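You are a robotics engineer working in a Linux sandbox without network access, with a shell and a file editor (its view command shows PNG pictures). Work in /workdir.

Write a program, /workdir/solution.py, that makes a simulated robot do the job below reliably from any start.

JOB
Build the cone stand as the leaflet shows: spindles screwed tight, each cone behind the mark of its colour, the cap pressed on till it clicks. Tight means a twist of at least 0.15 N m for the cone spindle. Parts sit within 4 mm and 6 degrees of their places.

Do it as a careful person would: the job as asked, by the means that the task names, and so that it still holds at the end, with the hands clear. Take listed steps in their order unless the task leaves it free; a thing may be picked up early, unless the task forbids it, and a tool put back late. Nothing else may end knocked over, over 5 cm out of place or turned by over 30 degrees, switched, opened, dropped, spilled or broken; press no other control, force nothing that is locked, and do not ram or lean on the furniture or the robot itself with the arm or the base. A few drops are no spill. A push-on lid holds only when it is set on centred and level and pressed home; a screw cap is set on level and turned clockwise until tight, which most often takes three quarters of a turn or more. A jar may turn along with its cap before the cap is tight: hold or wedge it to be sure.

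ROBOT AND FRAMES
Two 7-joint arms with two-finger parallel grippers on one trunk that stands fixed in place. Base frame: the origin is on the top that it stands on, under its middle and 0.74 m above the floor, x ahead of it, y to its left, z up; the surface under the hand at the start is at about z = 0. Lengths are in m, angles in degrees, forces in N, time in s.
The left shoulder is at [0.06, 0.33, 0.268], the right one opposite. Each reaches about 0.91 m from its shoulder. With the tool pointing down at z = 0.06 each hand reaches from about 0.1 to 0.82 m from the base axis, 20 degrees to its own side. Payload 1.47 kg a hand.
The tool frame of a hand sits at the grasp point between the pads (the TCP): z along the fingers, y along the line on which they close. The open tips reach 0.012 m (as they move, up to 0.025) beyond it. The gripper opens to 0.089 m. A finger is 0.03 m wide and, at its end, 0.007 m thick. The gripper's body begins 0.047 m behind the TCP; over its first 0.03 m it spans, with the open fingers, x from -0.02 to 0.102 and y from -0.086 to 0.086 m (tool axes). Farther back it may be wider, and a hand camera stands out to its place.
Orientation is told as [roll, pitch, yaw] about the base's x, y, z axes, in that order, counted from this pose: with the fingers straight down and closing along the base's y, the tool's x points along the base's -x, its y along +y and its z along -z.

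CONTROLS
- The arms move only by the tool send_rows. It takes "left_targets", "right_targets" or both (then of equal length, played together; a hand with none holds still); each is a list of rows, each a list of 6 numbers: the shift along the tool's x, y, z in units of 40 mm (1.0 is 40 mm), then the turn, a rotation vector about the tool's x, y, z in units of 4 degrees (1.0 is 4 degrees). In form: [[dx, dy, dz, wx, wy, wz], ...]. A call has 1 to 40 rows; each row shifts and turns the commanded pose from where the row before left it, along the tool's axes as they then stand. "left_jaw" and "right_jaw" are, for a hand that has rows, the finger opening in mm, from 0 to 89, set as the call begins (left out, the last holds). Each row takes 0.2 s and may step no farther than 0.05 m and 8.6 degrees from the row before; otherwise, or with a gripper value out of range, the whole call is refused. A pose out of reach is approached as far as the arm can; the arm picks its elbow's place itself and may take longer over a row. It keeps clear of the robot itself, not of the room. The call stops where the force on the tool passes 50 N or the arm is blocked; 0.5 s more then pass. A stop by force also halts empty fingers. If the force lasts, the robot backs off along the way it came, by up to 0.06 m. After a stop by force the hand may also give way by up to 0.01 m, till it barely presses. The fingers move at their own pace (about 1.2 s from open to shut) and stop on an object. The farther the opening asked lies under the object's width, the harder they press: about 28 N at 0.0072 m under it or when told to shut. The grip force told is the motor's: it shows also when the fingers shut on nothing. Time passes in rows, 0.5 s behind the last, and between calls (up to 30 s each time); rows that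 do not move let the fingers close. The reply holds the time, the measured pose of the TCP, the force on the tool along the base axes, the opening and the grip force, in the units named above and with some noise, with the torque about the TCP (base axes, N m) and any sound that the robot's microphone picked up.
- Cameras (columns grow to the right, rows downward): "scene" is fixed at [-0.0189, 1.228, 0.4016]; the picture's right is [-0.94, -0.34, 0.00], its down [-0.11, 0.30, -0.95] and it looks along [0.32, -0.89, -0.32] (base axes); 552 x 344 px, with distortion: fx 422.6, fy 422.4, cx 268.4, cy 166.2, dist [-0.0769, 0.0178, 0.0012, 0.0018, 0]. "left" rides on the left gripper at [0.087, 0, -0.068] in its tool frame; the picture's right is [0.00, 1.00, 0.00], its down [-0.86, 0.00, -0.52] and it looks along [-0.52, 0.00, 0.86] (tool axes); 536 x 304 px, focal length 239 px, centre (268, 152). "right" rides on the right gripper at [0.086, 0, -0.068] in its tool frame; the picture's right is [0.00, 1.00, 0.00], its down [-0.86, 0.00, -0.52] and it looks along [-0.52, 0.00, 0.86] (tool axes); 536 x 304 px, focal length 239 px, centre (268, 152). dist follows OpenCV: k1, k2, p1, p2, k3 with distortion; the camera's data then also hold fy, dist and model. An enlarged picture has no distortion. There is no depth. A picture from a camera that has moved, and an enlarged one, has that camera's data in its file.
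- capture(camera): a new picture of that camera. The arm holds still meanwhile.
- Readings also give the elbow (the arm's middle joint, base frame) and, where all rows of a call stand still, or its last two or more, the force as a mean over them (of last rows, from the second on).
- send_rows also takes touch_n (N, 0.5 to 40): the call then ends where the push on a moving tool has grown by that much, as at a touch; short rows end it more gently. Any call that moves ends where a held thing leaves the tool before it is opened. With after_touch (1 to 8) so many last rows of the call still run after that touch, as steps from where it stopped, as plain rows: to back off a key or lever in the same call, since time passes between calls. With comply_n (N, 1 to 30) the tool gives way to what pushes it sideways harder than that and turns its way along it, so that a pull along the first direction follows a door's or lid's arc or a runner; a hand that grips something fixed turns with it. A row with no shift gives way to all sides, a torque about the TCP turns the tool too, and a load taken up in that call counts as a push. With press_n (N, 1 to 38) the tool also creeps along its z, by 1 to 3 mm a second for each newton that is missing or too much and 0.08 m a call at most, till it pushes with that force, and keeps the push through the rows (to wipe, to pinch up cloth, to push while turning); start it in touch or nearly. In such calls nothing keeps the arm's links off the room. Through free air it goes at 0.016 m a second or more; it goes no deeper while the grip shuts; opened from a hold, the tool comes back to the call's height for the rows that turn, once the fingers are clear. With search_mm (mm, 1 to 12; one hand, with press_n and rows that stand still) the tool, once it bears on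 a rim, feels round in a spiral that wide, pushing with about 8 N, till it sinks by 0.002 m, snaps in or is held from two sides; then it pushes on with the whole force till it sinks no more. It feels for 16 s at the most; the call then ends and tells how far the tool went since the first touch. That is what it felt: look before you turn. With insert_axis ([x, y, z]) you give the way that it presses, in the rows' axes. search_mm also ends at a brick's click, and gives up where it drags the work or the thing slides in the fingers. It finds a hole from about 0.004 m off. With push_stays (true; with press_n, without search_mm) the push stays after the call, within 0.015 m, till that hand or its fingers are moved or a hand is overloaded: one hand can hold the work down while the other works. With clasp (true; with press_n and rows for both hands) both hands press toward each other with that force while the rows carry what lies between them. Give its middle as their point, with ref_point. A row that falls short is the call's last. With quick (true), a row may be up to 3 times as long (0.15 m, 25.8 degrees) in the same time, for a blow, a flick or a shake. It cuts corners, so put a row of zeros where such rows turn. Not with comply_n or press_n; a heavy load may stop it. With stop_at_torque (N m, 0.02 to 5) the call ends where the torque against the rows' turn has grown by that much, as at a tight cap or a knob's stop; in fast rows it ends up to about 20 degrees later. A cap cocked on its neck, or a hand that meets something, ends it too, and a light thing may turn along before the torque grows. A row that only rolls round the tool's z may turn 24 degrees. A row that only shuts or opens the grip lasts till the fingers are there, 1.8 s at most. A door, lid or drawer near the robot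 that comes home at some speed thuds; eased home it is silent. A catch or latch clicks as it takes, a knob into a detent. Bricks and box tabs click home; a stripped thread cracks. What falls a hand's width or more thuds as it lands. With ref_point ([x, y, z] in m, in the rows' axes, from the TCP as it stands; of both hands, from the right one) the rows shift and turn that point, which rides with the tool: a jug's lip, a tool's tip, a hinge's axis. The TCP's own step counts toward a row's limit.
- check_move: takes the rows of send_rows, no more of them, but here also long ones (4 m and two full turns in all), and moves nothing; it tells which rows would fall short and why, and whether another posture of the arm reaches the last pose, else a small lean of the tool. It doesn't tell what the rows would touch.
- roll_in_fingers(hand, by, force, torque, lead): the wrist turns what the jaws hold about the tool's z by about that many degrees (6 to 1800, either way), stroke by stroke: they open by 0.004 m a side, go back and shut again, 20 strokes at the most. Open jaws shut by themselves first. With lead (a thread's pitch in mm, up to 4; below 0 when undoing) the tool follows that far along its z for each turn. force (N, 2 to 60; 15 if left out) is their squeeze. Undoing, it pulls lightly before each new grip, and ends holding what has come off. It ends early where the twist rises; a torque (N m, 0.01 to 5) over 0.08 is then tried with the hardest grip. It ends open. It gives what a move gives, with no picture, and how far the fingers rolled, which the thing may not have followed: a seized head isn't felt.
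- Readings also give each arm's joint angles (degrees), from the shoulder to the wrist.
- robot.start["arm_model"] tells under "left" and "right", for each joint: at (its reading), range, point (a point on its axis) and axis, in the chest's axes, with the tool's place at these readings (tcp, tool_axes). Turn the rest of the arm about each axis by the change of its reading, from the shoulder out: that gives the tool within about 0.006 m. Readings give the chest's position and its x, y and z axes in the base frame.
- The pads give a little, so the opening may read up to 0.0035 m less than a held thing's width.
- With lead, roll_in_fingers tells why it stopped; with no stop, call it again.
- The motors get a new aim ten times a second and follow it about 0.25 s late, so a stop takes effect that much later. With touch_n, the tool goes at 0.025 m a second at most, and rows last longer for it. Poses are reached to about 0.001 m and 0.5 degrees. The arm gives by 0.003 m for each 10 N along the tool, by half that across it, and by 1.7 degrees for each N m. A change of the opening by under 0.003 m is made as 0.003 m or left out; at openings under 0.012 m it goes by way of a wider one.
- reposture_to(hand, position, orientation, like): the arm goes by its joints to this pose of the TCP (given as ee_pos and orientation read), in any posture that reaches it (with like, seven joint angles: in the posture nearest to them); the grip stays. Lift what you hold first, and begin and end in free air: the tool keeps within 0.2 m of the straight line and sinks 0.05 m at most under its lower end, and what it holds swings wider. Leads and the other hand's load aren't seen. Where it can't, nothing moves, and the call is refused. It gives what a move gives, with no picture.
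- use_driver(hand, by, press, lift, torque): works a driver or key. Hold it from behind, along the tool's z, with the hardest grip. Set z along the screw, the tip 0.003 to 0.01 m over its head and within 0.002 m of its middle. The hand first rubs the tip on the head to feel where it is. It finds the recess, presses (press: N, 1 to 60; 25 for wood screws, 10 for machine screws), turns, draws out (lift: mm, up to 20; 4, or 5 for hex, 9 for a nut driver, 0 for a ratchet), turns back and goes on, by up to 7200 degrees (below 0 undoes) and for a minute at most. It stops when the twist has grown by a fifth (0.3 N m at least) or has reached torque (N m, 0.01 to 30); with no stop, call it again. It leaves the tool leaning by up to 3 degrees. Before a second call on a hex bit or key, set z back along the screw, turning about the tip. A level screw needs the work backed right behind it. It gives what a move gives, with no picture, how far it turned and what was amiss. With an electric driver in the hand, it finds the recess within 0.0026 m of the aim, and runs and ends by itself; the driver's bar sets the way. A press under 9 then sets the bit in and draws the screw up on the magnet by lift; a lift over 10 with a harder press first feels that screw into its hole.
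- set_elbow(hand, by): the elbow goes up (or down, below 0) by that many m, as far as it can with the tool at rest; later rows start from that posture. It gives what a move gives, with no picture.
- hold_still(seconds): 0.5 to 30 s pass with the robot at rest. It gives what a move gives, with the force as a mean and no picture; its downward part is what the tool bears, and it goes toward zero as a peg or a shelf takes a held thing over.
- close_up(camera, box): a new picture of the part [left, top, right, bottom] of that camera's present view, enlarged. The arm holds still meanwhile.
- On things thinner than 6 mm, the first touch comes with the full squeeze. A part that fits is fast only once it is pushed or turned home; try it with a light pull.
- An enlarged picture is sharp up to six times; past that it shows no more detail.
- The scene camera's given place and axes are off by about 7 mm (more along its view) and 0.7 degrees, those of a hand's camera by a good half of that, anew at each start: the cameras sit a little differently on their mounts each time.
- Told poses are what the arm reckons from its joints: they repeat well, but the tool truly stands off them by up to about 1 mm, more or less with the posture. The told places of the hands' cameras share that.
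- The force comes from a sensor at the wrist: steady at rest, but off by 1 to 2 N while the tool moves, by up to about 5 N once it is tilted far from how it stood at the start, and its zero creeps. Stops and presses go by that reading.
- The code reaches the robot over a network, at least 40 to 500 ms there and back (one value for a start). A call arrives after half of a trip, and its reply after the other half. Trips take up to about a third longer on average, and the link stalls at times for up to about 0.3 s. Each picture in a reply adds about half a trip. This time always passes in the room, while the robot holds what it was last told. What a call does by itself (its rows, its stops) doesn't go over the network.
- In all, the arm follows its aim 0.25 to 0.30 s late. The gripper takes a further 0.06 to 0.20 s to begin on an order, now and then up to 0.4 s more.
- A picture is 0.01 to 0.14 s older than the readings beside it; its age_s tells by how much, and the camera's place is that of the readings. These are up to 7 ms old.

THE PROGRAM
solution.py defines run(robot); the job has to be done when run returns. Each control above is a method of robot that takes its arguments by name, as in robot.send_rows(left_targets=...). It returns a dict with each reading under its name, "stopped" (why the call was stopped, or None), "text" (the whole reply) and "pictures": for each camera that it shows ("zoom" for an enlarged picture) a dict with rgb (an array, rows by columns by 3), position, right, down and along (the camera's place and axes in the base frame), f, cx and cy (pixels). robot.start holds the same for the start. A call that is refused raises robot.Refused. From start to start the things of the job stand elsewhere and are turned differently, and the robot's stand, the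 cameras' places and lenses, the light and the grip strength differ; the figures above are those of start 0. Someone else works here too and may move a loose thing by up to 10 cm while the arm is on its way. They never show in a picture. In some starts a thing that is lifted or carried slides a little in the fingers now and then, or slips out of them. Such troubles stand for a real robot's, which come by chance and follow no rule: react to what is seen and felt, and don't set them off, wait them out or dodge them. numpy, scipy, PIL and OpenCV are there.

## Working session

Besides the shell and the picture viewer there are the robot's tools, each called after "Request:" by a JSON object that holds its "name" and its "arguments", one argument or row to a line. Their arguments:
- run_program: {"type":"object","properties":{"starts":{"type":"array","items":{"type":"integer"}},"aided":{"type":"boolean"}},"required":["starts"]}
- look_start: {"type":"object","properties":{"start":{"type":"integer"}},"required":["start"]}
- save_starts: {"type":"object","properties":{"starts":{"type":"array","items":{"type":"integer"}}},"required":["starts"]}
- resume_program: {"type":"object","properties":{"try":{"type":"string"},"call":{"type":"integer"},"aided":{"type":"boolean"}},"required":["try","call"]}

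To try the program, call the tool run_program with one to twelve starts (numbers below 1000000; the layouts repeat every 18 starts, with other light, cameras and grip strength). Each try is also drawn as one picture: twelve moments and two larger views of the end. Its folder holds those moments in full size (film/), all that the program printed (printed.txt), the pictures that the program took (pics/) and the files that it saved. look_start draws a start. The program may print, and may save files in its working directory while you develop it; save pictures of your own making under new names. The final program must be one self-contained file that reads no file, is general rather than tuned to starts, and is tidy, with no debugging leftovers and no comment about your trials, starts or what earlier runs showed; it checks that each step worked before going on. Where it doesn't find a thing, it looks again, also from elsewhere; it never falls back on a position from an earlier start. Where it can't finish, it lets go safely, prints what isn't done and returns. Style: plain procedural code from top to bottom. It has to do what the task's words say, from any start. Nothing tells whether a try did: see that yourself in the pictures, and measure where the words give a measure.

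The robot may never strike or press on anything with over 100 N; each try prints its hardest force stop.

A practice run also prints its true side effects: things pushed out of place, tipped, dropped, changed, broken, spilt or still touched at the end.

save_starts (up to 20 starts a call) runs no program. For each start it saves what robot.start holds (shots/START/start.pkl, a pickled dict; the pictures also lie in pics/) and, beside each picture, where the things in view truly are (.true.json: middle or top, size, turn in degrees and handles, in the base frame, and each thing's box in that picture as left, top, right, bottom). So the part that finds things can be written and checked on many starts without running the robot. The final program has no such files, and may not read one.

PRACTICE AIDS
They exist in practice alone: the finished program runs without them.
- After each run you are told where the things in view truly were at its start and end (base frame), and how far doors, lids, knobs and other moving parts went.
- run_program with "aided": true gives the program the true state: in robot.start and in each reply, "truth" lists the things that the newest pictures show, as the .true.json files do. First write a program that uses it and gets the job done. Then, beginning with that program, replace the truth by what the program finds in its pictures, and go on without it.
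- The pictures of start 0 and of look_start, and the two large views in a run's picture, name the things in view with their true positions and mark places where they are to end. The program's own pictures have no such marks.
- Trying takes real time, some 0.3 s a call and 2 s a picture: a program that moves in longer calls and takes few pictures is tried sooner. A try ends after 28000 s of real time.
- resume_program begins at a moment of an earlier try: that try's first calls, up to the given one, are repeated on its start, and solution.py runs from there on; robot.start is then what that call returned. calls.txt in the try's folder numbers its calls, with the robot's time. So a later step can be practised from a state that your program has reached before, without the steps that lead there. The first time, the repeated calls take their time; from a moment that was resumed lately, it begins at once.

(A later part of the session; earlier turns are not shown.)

View /workdir/runs/012_start28/film.png

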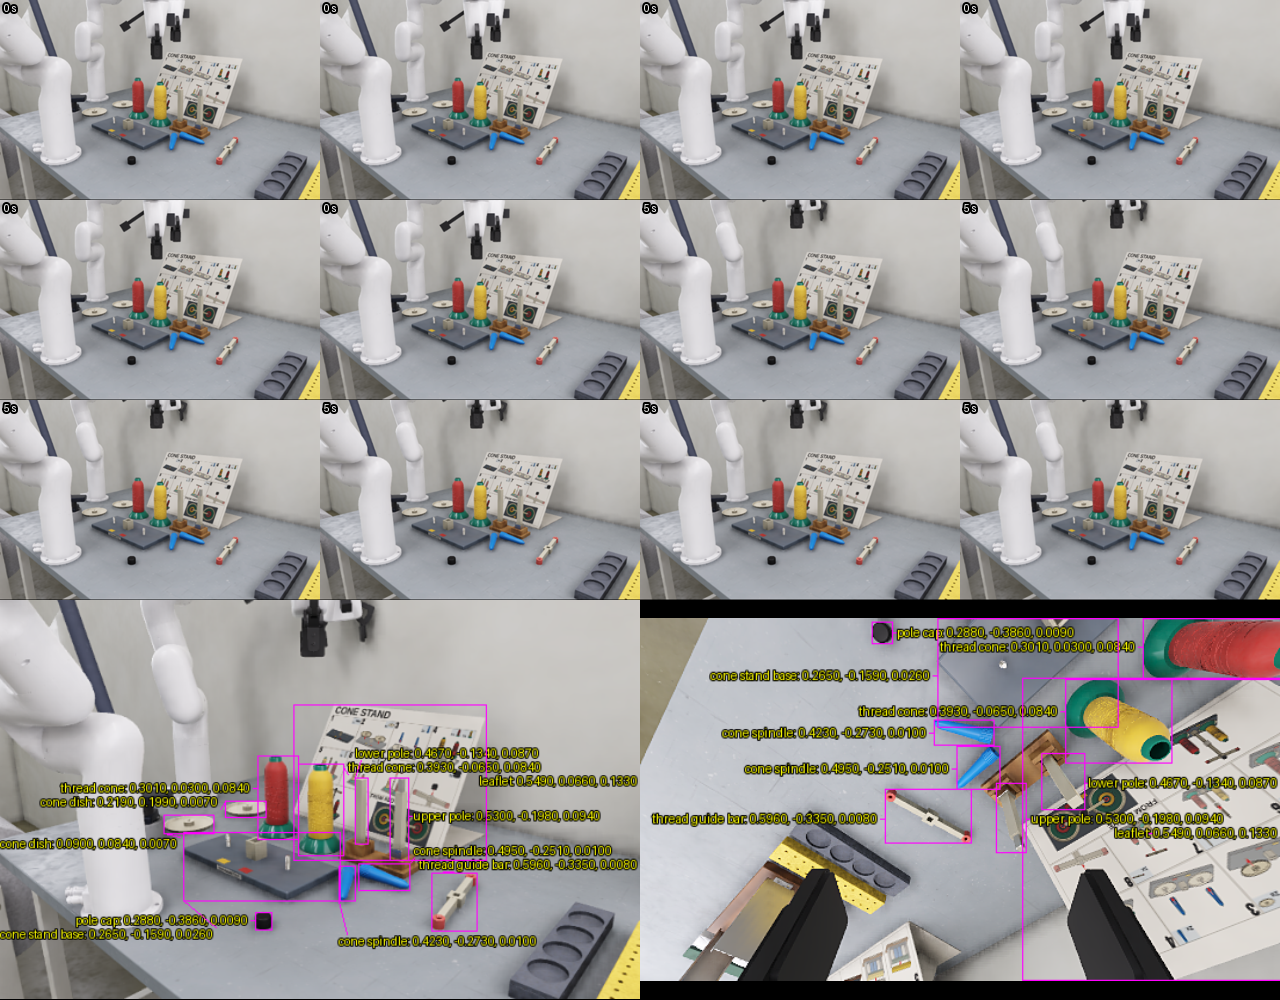

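```bash
cd /workdir && wc -l src/*.py dev/*.py && cat src/10_shapes.py
```

```text
  167 src/10_shapes.py
  221 src/20_arm.py
  109 src/30_move.py
  206 src/40_vision.py
   68 src/50_find.py
  150 src/60_plan.py
   33 dev/e1.py
   51 dev/e2.py
   13 dev/e3.py
   72 dev/fit0.py
  106 dev/lib0.py
   21 dev/lib1.py
   30 dev/off.py
   25 dev/truthworld.py
   72 dev/wrap.py
   70 dev/x1.py
    9 dev/x2.py
 1423 total
"""Builds the cone stand in the leaflet's order.

Every thing is a pose and a few convex pieces. The same pieces are laid over the hand cameras'
pictures to measure where the thing is, and are used to keep the hands clear of it.
Poses are 4 x 4 matrices in the base frame, in metres; angles are in degrees.
"""
import itertools
from types import SimpleNamespace

import cv2
import numpy as np
from numpy.linalg import inv, norm
from scipy.spatial import ConvexHull
from scipy.spatial.transform import Rotation

HANDS = ("left", "right")
state = SimpleNamespace()


class Failed(Exception):
    """A step cannot be done."""


# ---------------------------------------------------------------- poses

DOWN = np.diag([-1.0, 1.0, -1.0, 1.0])


def shift(x=0.0, y=0.0, z=0.0):
    pose = np.eye(4)
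    pose[:3, 3] = x, y, z
    return pose


def turn(x=0.0, y=0.0, z=0.0):
    pose = np.eye(4)
    pose[:3, :3] = Rotation.from_rotvec([x, y, z], degrees=True).as_matrix()
    return pose


def apply(pose, points):
    return np.asarray(points) @ pose[:3, :3].T + pose[:3, 3]


def rotation_vector(pose):
    return Rotation.from_matrix(pose[:3, :3]).as_rotvec(degrees=True)


def heading(vector):
    return np.degrees(np.arctan2(vector[1], vector[0]))


def wrapped(angle):
    return (angle + 180) % 360 - 180


def lean(pose):
    """How far the pose's z axis is from upright."""
    return np.degrees(np.arccos(np.clip(pose[2, 2], -1, 1)))


def apart(a, b):
    return norm(a[:3, 3] - b[:3, 3])


def raised(pose, by):
    return shift(z=by) @ pose


def level(pose):
    """The frame at the pose's origin with the base's axes."""
    return shift(*pose[:3, 3])


# ---------------------------------------------------------------- shapes (in mm)

# A tone is the mix of red, green and blue in which a piece is brighter than what lies round it.
LIGHT, DARK = (0.34, 0.33, 0.33), (-0.34, -0.33, -0.33)
WARM, BLUE = (1.0, 0.0, -1.0), (-0.8, 0.0, 0.8)
CREAM = (1.0, 0.3, -0.9)
RED, YELLOW, GREEN = (1.0, -0.7, -0.3), (0.5, 0.5, -1.0), (-1.0, 0.7, 0.3)


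def block(length, width, bottom, top, x=0, y=0):
    return np.array([[x + a * length / 2, y + b * width / 2, z]
                     for a in (-1, 1) for b in (-1, 1) for z in {bottom, top}], float)


def lathe(*profile, x=0, y=0):
    angles = np.linspace(0, 2 * np.pi, 36, endpoint=False)
    return np.array([[x + r * np.cos(a), y + r * np.sin(a), z] for r, z in profile for a in angles])


def piece(points, tone=None, solid=True):
    """A convex piece. Its outline is looked for if it has a tone; if solid it hides and blocks."""
    points = np.asarray(points, float) / 1000
    planes = np.unique(ConvexHull(points).equations.round(7), axis=0) if solid else None
    return SimpleNamespace(points=points, tone=tone, planes=planes)


def face(points, tone):
    return piece(points, tone, solid=False)


def cone_shape(tone):
    return [piece(lathe((45.7, 0), (45.7, 5), (30, 26)), GREEN),
            piece(lathe((26, 26), (26, 136), (23.7, 153), (13.8, 165)), tone),
            piece(lathe((13.4, 165), (13.4, 175)), GREEN)]


STUD_X, MARK_X, MARK_Y, SLAB_TOP, STUD_TOP, SOCKET_TOP = 85, 32, -55, 18, 42, 52
SHAPES = {
    "base": [piece(block(300, 136, 0, SLAB_TOP)),
             face(block(24, 16, SLAB_TOP, SLAB_TOP, -MARK_X, MARK_Y), WARM),
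             face(block(24, 16, SLAB_TOP, SLAB_TOP, MARK_X, MARK_Y), WARM),
             piece(block(28, 28, SLAB_TOP, SOCKET_TOP), WARM),
             face(block(28, 28, SOCKET_TOP, SOCKET_TOP), LIGHT),
             piece(lathe((4, SLAB_TOP), (4, STUD_TOP - 1), (3, STUD_TOP), x=-STUD_X), LIGHT),
             piece(lathe((4, SLAB_TOP), (4, STUD_TOP - 1), (3, STUD_TOP), x=STUD_X), LIGHT)],
    "rack": [piece(block(150, 60, 0, 12), WARM),
             piece(block(40, 40, 12, 35, -45)),
             piece(block(44, 44, 12, 30, 45))],
    "dish": [piece(lathe((52, 0), (54, 3))),
             face(lathe((52, 0), (57.7, 9)), CREAM),
             piece(lathe((12, 3), (12, 14))),
             face(lathe((4.5, 14)), DARK)],
    "spindle": [piece(lathe((12, 0), (12, 20), (7.6, 85.5), (2.8, 95)), BLUE)],
    "red cone": cone_shape(RED),
    "yellow cone": cone_shape(YELLOW),
    "lower pole": [piece(block(16, 16, 0, 150), CREAM),
                   face(block(15.4, 15.4, 150, 150), LIGHT)],
    "upper pole": [piece(block(24, 24, 0, 30)),
                   piece(block(16, 16, 30, 140), CREAM),
                   piece(block(10, 10, 140, 164)),
                   face(block(9.3, 9.3, 164, 164), LIGHT)],
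    "bar": [piece(block(24, 24, 0, 16), CREAM),
            face(block(10.6, 10.6, 16, 16), DARK),
            piece(block(64, 12, 0, 12, -44), CREAM),
            piece(block(64, 12, 0, 12, 44), CREAM),
            piece(lathe((9.5, 0), (9.5, 14), x=-85), RED),
            piece(lathe((9.5, 0), (9.5, 14), x=85), RED)],
    "cap": [piece(lathe((12.5, 0), (12.5, 18)), DARK)],
}


def new_thing(kind, pose):
    return SimpleNamespace(kind=kind, pose=pose, pieces=SHAPES[kind], placed=False, lost=False, refused=[])


def corners(thing):
    return np.vstack([p.points for p in thing.pieces])


def middle(thing):
    points = corners(thing)
    return apply(thing.pose, (points.min(0) + points.max(0)) / 2)


def top(thing):
    return apply(thing.pose, corners(thing))[:, 2].max()


def placed_planes(planes, pose):
    normals = planes[:, :3] @ pose[:3, :3].T
    return np.c_[normals, planes[:, 3] - normals @ pose[:3, 3]]
```

```bash
cd /workdir && cat src/20_arm.py src/30_move.py
```

```text
# ---------------------------------------------------------------- the arms' build

def act(control, **arguments):
    reply = getattr(state.robot, control)(**arguments)
    if "left_ee_pos" in reply:
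        state.reading = reply
    return reply


def tcp(hand):
    pose = shift(*state.reading[hand + "_ee_pos"])
    pose[:3, :3] = Rotation.from_euler("xyz", state.reading[hand + "_orientation"], degrees=True).as_matrix()
    return pose @ DOWN


def joints(hand):
    return np.array(state.reading[hand + "_joint angles"], float)


def gap(hand):
    return state.reading[hand + "_finger_gap"]


def force(hand):
    return np.array(state.reading[hand + "_contact_force"], float)


def other(hand):
    return HANDS[1 - HANDS.index(hand)]


def straight_arm(model, chest):
    """The arm's joint points, axes and tool with all joints at zero."""
    points, axes = np.array(model["point"]) + chest, np.array(model["axis"], float)
    tool = shift(*(np.array(model["tcp"]) + chest))
    tool[:3, :3] = np.array(model["tool_axes"]).T
    for j, angle in enumerate(model["at"]):
        back = shift(*points[j]) @ turn(*(-angle * axes[j] / norm(axes[j]))) @ shift(*-points[j])
        points[j + 1:] = apply(back, points[j + 1:])
        axes[j + 1:] = axes[j + 1:] @ back[:3, :3].T
        tool = back @ tool
    return SimpleNamespace(points=points, signs=axes.round().sum(1), tip=tool[:3, 3], tool=tool[:3, :3].round(),
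                           limits=np.array(model["range"], float), shoulder=points[1],
                           column=SimpleNamespace(pose=shift(*points[1, :2]), pieces=COLUMN))


def about(axis, angles):
    """Rotation matrices about x, y or z (0, 1, 2), one for each angle in radians."""
    i, j = (axis + 1) % 3, (axis + 2) % 3
    matrices = np.tile(np.eye(3), (len(angles), 1, 1))
    matrices[:, i, i] = matrices[:, j, j] = np.cos(angles)
    matrices[:, j, i], matrices[:, i, j] = np.sin(angles), -np.sin(angles)
    return matrices


def forward(hand, postures):
    """The joint points and the tool's pose for each row of joint angles."""
    arm = state.arms[hand]
    angles = np.radians(np.atleast_2d(postures) * arm.signs)
    rotation, points = np.eye(3), [np.tile(arm.points[0], (len(angles), 1))]
    for j, link in enumerate(np.diff(np.vstack([arm.points, arm.tip]), axis=0)):
        rotation = rotation @ about(1 if j % 2 else 2, angles[:, j])
        points.append(points[-1] + rotation @ link)
    poses = np.tile(np.eye(4), (len(angles), 1, 1))
    poses[:, :3, :3], poses[:, :3, 3] = rotation @ arm.tool, points[-1]
    return np.stack(points, 1), poses


def postures(hand, pose):
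    """All joint angles that reach the pose, with the last joint taken in small steps."""
    arm = state.arms[hand]
    points, flange = arm.points, pose[:3, :3] @ arm.tool.T
    q7 = np.radians(np.arange(-168, 168.1, 1.5))
    frame6 = flange @ about(2, -q7)
    reach = pose[:3, 3] - flange @ (arm.tip - points[6]) - frame6 @ (points[6] - points[5]) - points[0]
    upper, fore = points[3] - points[0], points[5] - points[3]
    length = norm(reach, axis=1)
    bend = (length ** 2 - upper @ upper - fore @ fore) / (2 * norm(upper) * norm(fore))
    q4 = np.arccos(np.clip(bend, -1, 1)) + np.arctan2(upper[0], upper[2]) - np.arctan2(fore[0], fore[2])
    elbow = about(1, q4)
    line0 = upper + elbow @ fore
    line0 /= norm(line0, axis=1, keepdims=True)
    side0 = np.cross([0, 1, 0], line0)
    line = reach / length[:, None]
    along = (frame6[:, :, 1] * line).sum(1)
    across = frame6[:, :, 1] - along[:, None] * line
    cosine = -(elbow[:, :, 2] * line0).sum(1) * along / (
        (elbow[:, :, 2] * side0).sum(1) * norm(across, axis=1) + 1e-12)
    across /= norm(across, axis=1, keepdims=True) + 1e-12
    exists = (np.abs(bend) < 1) & (np.abs(cosine) < 1)
    found = []
    for swivel in (1, -1):
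        sine = swivel * np.sqrt(np.clip(1 - cosine ** 2, 0, 1))
        side = cosine[:, None] * across + sine[:, None] * np.cross(line, across)
        frame3 = (np.stack([line, side, np.cross(line, side)], 2)
                  @ np.stack([line0, side0, np.cross(line0, side0)], 1))
        wrist = (frame3 @ elbow).transpose(0, 2, 1) @ frame6
        q5, q6 = np.arctan2(-wrist[:, 0, 1], wrist[:, 1, 1]), np.arctan2(-wrist[:, 2, 0], wrist[:, 2, 2])
        for sign in (1, -1):
            q1 = np.arctan2(sign * frame3[:, 1, 2], sign * frame3[:, 0, 2])
            q2 = sign * np.arccos(np.clip(frame3[:, 2, 2], -1, 1))
            q3 = np.arctan2(sign * frame3[:, 2, 1], -sign * frame3[:, 2, 0])
            found.append(np.stack([q1, q2, q3, q4, q5, q6, q7], 1)[exists])
    found = np.degrees(np.vstack(found)) * arm.signs
    return found[((found > arm.limits[:, 0] + 3) & (found < arm.limits[:, 1] - 3)).all(1)]


def awkwardness(angles):
    """Zero with the elbow up and every joint well within its range."""
    q1, q2, q3, q4, q5, q6, q7 = np.moveaxis(angles, -1, 0)
    return ((np.abs(q3) + np.abs(q5)) / 60 + np.maximum(q4 - 172, 0) / 4 + np.maximum(15 - q4, 0) / 10
            + np.maximum(np.abs(q7) - 120, 0) / 30 + np.maximum(np.abs(q1) - 140, 0) / 20
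            + np.maximum(np.abs(q2) - 95, 0) / 10 + np.maximum(15 - q6, 0) / 15)


def posture(hand, pose, near=None):
    """The least awkward joint angles for the pose, or those close to `near`; None if out of reach."""
    found = postures(hand, pose)
    if not len(found):
        return None
    cost = awkwardness(found)
    if near is not None:
        cost = cost + norm(found - near, axis=1) / 20
    return found[cost.argmin()]


# ---------------------------------------------------------------- clearance

def finger_tip(opening):
    """How far the fingertips reach beyond the TCP."""
    return np.sqrt(0.055 ** 2 - (opening / 2 - 0.0089) ** 2) - 0.030


def balls(xs, ys, zs, radius):
    return np.array([[x, y, z, radius] for x in xs for y in ys for z in zs], float) / 1000


HAND_BODY = np.vstack([
    balls([4], [-26, 0, 26], [-72, -98, -125], 29), balls([0], [0], [-150, -190, -230], 48),
    balls([-44], [-6, 6], [-91, -107], 17), balls([90], [0], [-82], 20),
    balls([42], [0], [-116], 12), balls([58], [0], [-105], 11), balls([73], [0], [-94], 11)])


def hand_balls(opening):
    """The hand as balls (x, y, z, radius) in the tool frame."""
    half, tip = opening * 500, finger_tip(opening) * 1000
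    knuckle = np.interp(half, [0, 16, 44.5], [51, 66, 86]), np.interp(half, [0, 16, 44.5], [-38, -45, -67])
    finger = [balls([-11.5, -4, 4, 11.5], [half + 3.5], tip - np.array([3.5, 11, 19, 27, 35]), 3.6),
              balls([0], [half + 6], tip - np.array([16, 28]), 8)]
    for part in np.linspace(0, 1, 4):
        y, z = (1 - part) * np.array([half + 12, tip - 45]) + part * (np.array(knuckle) - [11, 4])
        finger.append(balls([-6, 6], [y], [z], 12))
    finger = np.vstack(finger)
    return np.vstack([finger, finger * [1, -1, 1, 1], HAND_BODY])


def moved_balls(poses, local):
    poses = np.reshape(poses, (-1, 4, 4))
    centres = local[:, :3] @ poses[:, :3, :3].transpose(0, 2, 1) + poses[:, None, :3, 3]
    return np.c_[centres.reshape(-1, 3), np.tile(local[:, 3], len(poses))]


def arm_balls(hand, angles):
    """Balls along the upper arm and the forearm, for each row of joint angles."""
    points = forward(hand, angles)[0]
    centres = [(1 - part) * points[:, a] + part * points[:, b]
               for a, b in ((1, 3), (3, 5)) for part in (0.2, 0.4, 0.6, 0.8, 1)]
    return np.c_[np.vstack(centres), np.full(len(points) * len(centres), 0.055)]


def robot_balls(hand):
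    return np.vstack([moved_balls(tcp(hand), hand_balls(gap(hand))), arm_balls(hand, joints(hand))])


COLUMN = [piece(lathe((64, 0), (64, 12))), piece(lathe((50, 0), (50, 200))),
          piece(lathe((50, 170), (72, 230), (72, 300), (50, 330)))]
MAST = SimpleNamespace(pose=np.eye(4), pieces=[piece(lathe((48, 0), (48, 120))),
                                               piece(lathe((40, 0), (40, 700), x=-20))])
TABLE = SimpleNamespace(pose=np.eye(4), pieces=[piece(block(4000, 4000, -500, 0))])


def fixtures():
    return [arm.column for arm in state.arms.values()] + [MAST]


def solids(things):
    """For each solid piece: its planes, and the two corners of the box round it."""
    found = []
    for thing in things:
        for part in thing.pieces:
            if part.planes is not None:
                points = apply(thing.pose, part.points)
                found.append((placed_planes(part.planes, thing.pose), points.min(0), points.max(0)))
    return found


def clearance(spheres, obstacles, enough=0.05):
    """The least distance between the balls and the obstacles, told up to `enough`."""
    least, centres, radii = enough, spheres[:, :3], spheres[:, 3]
    low, high = centres - radii[:, None] - enough, centres + radii[:, None] + enough
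    for planes, bottom, ceiling in obstacles:
        near = ((high > bottom) & (low < ceiling)).all(1)
        if near.any():
            beyond = (centres[near] @ planes[:, :3].T + planes[:, 3]).max(1)
            boxed = norm(np.maximum(0, np.maximum(bottom - centres[near], centres[near] - ceiling)), axis=1)
            least = min(least, (np.maximum(beyond, np.where(boxed > 0, boxed, -1)) - radii[near]).min())
    return least


def ball_clearance(first, second):
    return (norm(first[:, None, :3] - second[:, :3], axis=2) - first[:, None, 3] - second[:, 3]).min()


def line_of(start, end, step=0.012):
    """Poses from start to end, on a straight line and with an even turn."""
    twist = rotation_vector(inv(start) @ end)
    count = int(max(1, np.ceil(apart(start, end) / step), np.ceil(norm(twist) / 8)))
    return [shift(*(end[:3, 3] - start[:3, 3]) * part) @ start @ turn(*twist * part)
            for part in np.linspace(0, 1, count + 1)]


# ---------------------------------------------------------------- moving

STILL = [0.0] * 6


def rows_along(poses):
    steps = [inv(a) @ b for a, b in zip(poses, poses[1:])]
    return [np.r_[step[:3, 3] / 0.04, rotation_vector(step) / 4].tolist() for step in steps]


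def send(hand, rows, jaw=None, **options):
    """Plays the rows and returns the last reply."""
    if jaw is not None:
        options[hand + "_jaw"] = float(np.clip(jaw * 1000, 0, 89))
    for first in range(0, len(rows), 40):
        reply = act("send_rows", **{hand + "_targets": rows[first:first + 40]}, **options)
        if reply["stopped"]:
            break
    check_load(hand)
    return reply


def move(hand, goal, step=0.04, settle=0, **options):
    """Goes in a straight line."""
    return send(hand, rows_along(line_of(tcp(hand), goal, step)) + [STILL] * settle, **options)


def move_freely(hand, goal, **options):
    """Goes in a straight line on which nothing should be met."""
    reply = move(hand, goal, **options)
    if reply["stopped"] or apart(tcp(hand), goal) > 0.008:
        raise Failed("the %s hand did not get where it should (%s)" % (hand, reply["stopped"] or "out of reach"))


def can_move(hand, *goals):
    poses = [tcp(hand)]
    for goal in goals:
        poses += line_of(poses[-1], goal, 0.03)[1:]
    return "every row is in reach" in act("check_move", **{hand + "_targets": rows_along(poses)[:40]})["text"]


def set_jaw(hand, opening):
    if abs(gap(hand) - opening) > 0.003:
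        send(hand, [STILL], jaw=opening)


def check_load(hand):
    """Keeps a held thing's pose with the hand, and notices if it has left the fingers."""
    load = state.loads[hand]
    if load:
        load.thing.pose = tcp(hand) @ inv(load.grasp)
        if gap(hand) < load.width - 0.006:
            state.loads[hand] = None
            load.thing.lost = True
            raise Failed("the %s slipped out of the fingers" % load.thing.kind)


def standing_things():
    held = [load.thing for load in state.loads.values() if load]
    return [thing for thing in state.things if not thing.lost and not any(thing is h for h in held)]


def path_clearance(hand, angles, poses):
    """The least room round the hand, its load and the arm on a way."""
    body = hand_balls(gap(hand))
    load = state.loads[hand]
    if load:
        points = apply(inv(load.grasp), corners(load.thing)[::3])
        body = np.vstack([body, np.c_[points, np.full(len(points), 0.003)]])
    body = moved_balls(poses, body)
    links = arm_balls(hand, angles)
    room = solids(standing_things() + [TABLE])
    return min(clearance(np.vstack([body, links]), room), clearance(body, solids(fixtures())) + 0.015,
               ball_clearance(np.vstack([body[::7], links]), robot_balls(other(hand))[::3]) - 0.02)


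def travel(hand, goal, angles=None):
    """Takes the hand to a pose in free air, over whatever stands between."""
    angles = posture(hand, goal) if angles is None else angles
    if angles is None:
        raise Failed("a pose is out of the %s hand's reach" % hand)
    start = tcp(hand)
    if np.abs(angles - joints(hand)).max() < 25 and apart(start, goal) < 0.1:
        if path_clearance(hand, [joints(hand), angles], line_of(start, goal)) > 0.008:
            return move_freely(hand, goal)
    for height in np.arange(min(start[2, 3], goal[2, 3]), 0.56, 0.025):
        start, now = tcp(hand), joints(hand)
        first, last = (raised(pose, max(0, height - pose[2, 3])) for pose in (start, goal))
        ends = now if height <= start[2, 3] else posture(hand, first, now), posture(hand, last, angles)
        if ends[0] is None or ends[1] is None:
            continue
        way = np.linspace(*ends, int(np.abs(ends[1] - ends[0]).max() / 3) + 2)
        if path_clearance(hand, way, forward(hand, way)[1]) < 0.03:
            continue
        if apart(first, start) > 0.002:
            move_freely(hand, first)
        orientation = Rotation.from_matrix((last @ DOWN)[:3, :3]).as_euler("xyz", degrees=True)
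        try:
            reply = act("reposture_to", hand=hand, position=last[:3, 3].tolist(),
                        orientation=orientation.tolist(), like=ends[1].tolist())
        except state.robot.Refused:
            continue
        check_load(hand)
        if reply["stopped"]:
            raise Failed("the %s arm was stopped on its way (%s)" % (hand, reply["stopped"]))
        return move_freely(hand, goal)
    raise Failed("no clear way for the %s hand" % hand)
```

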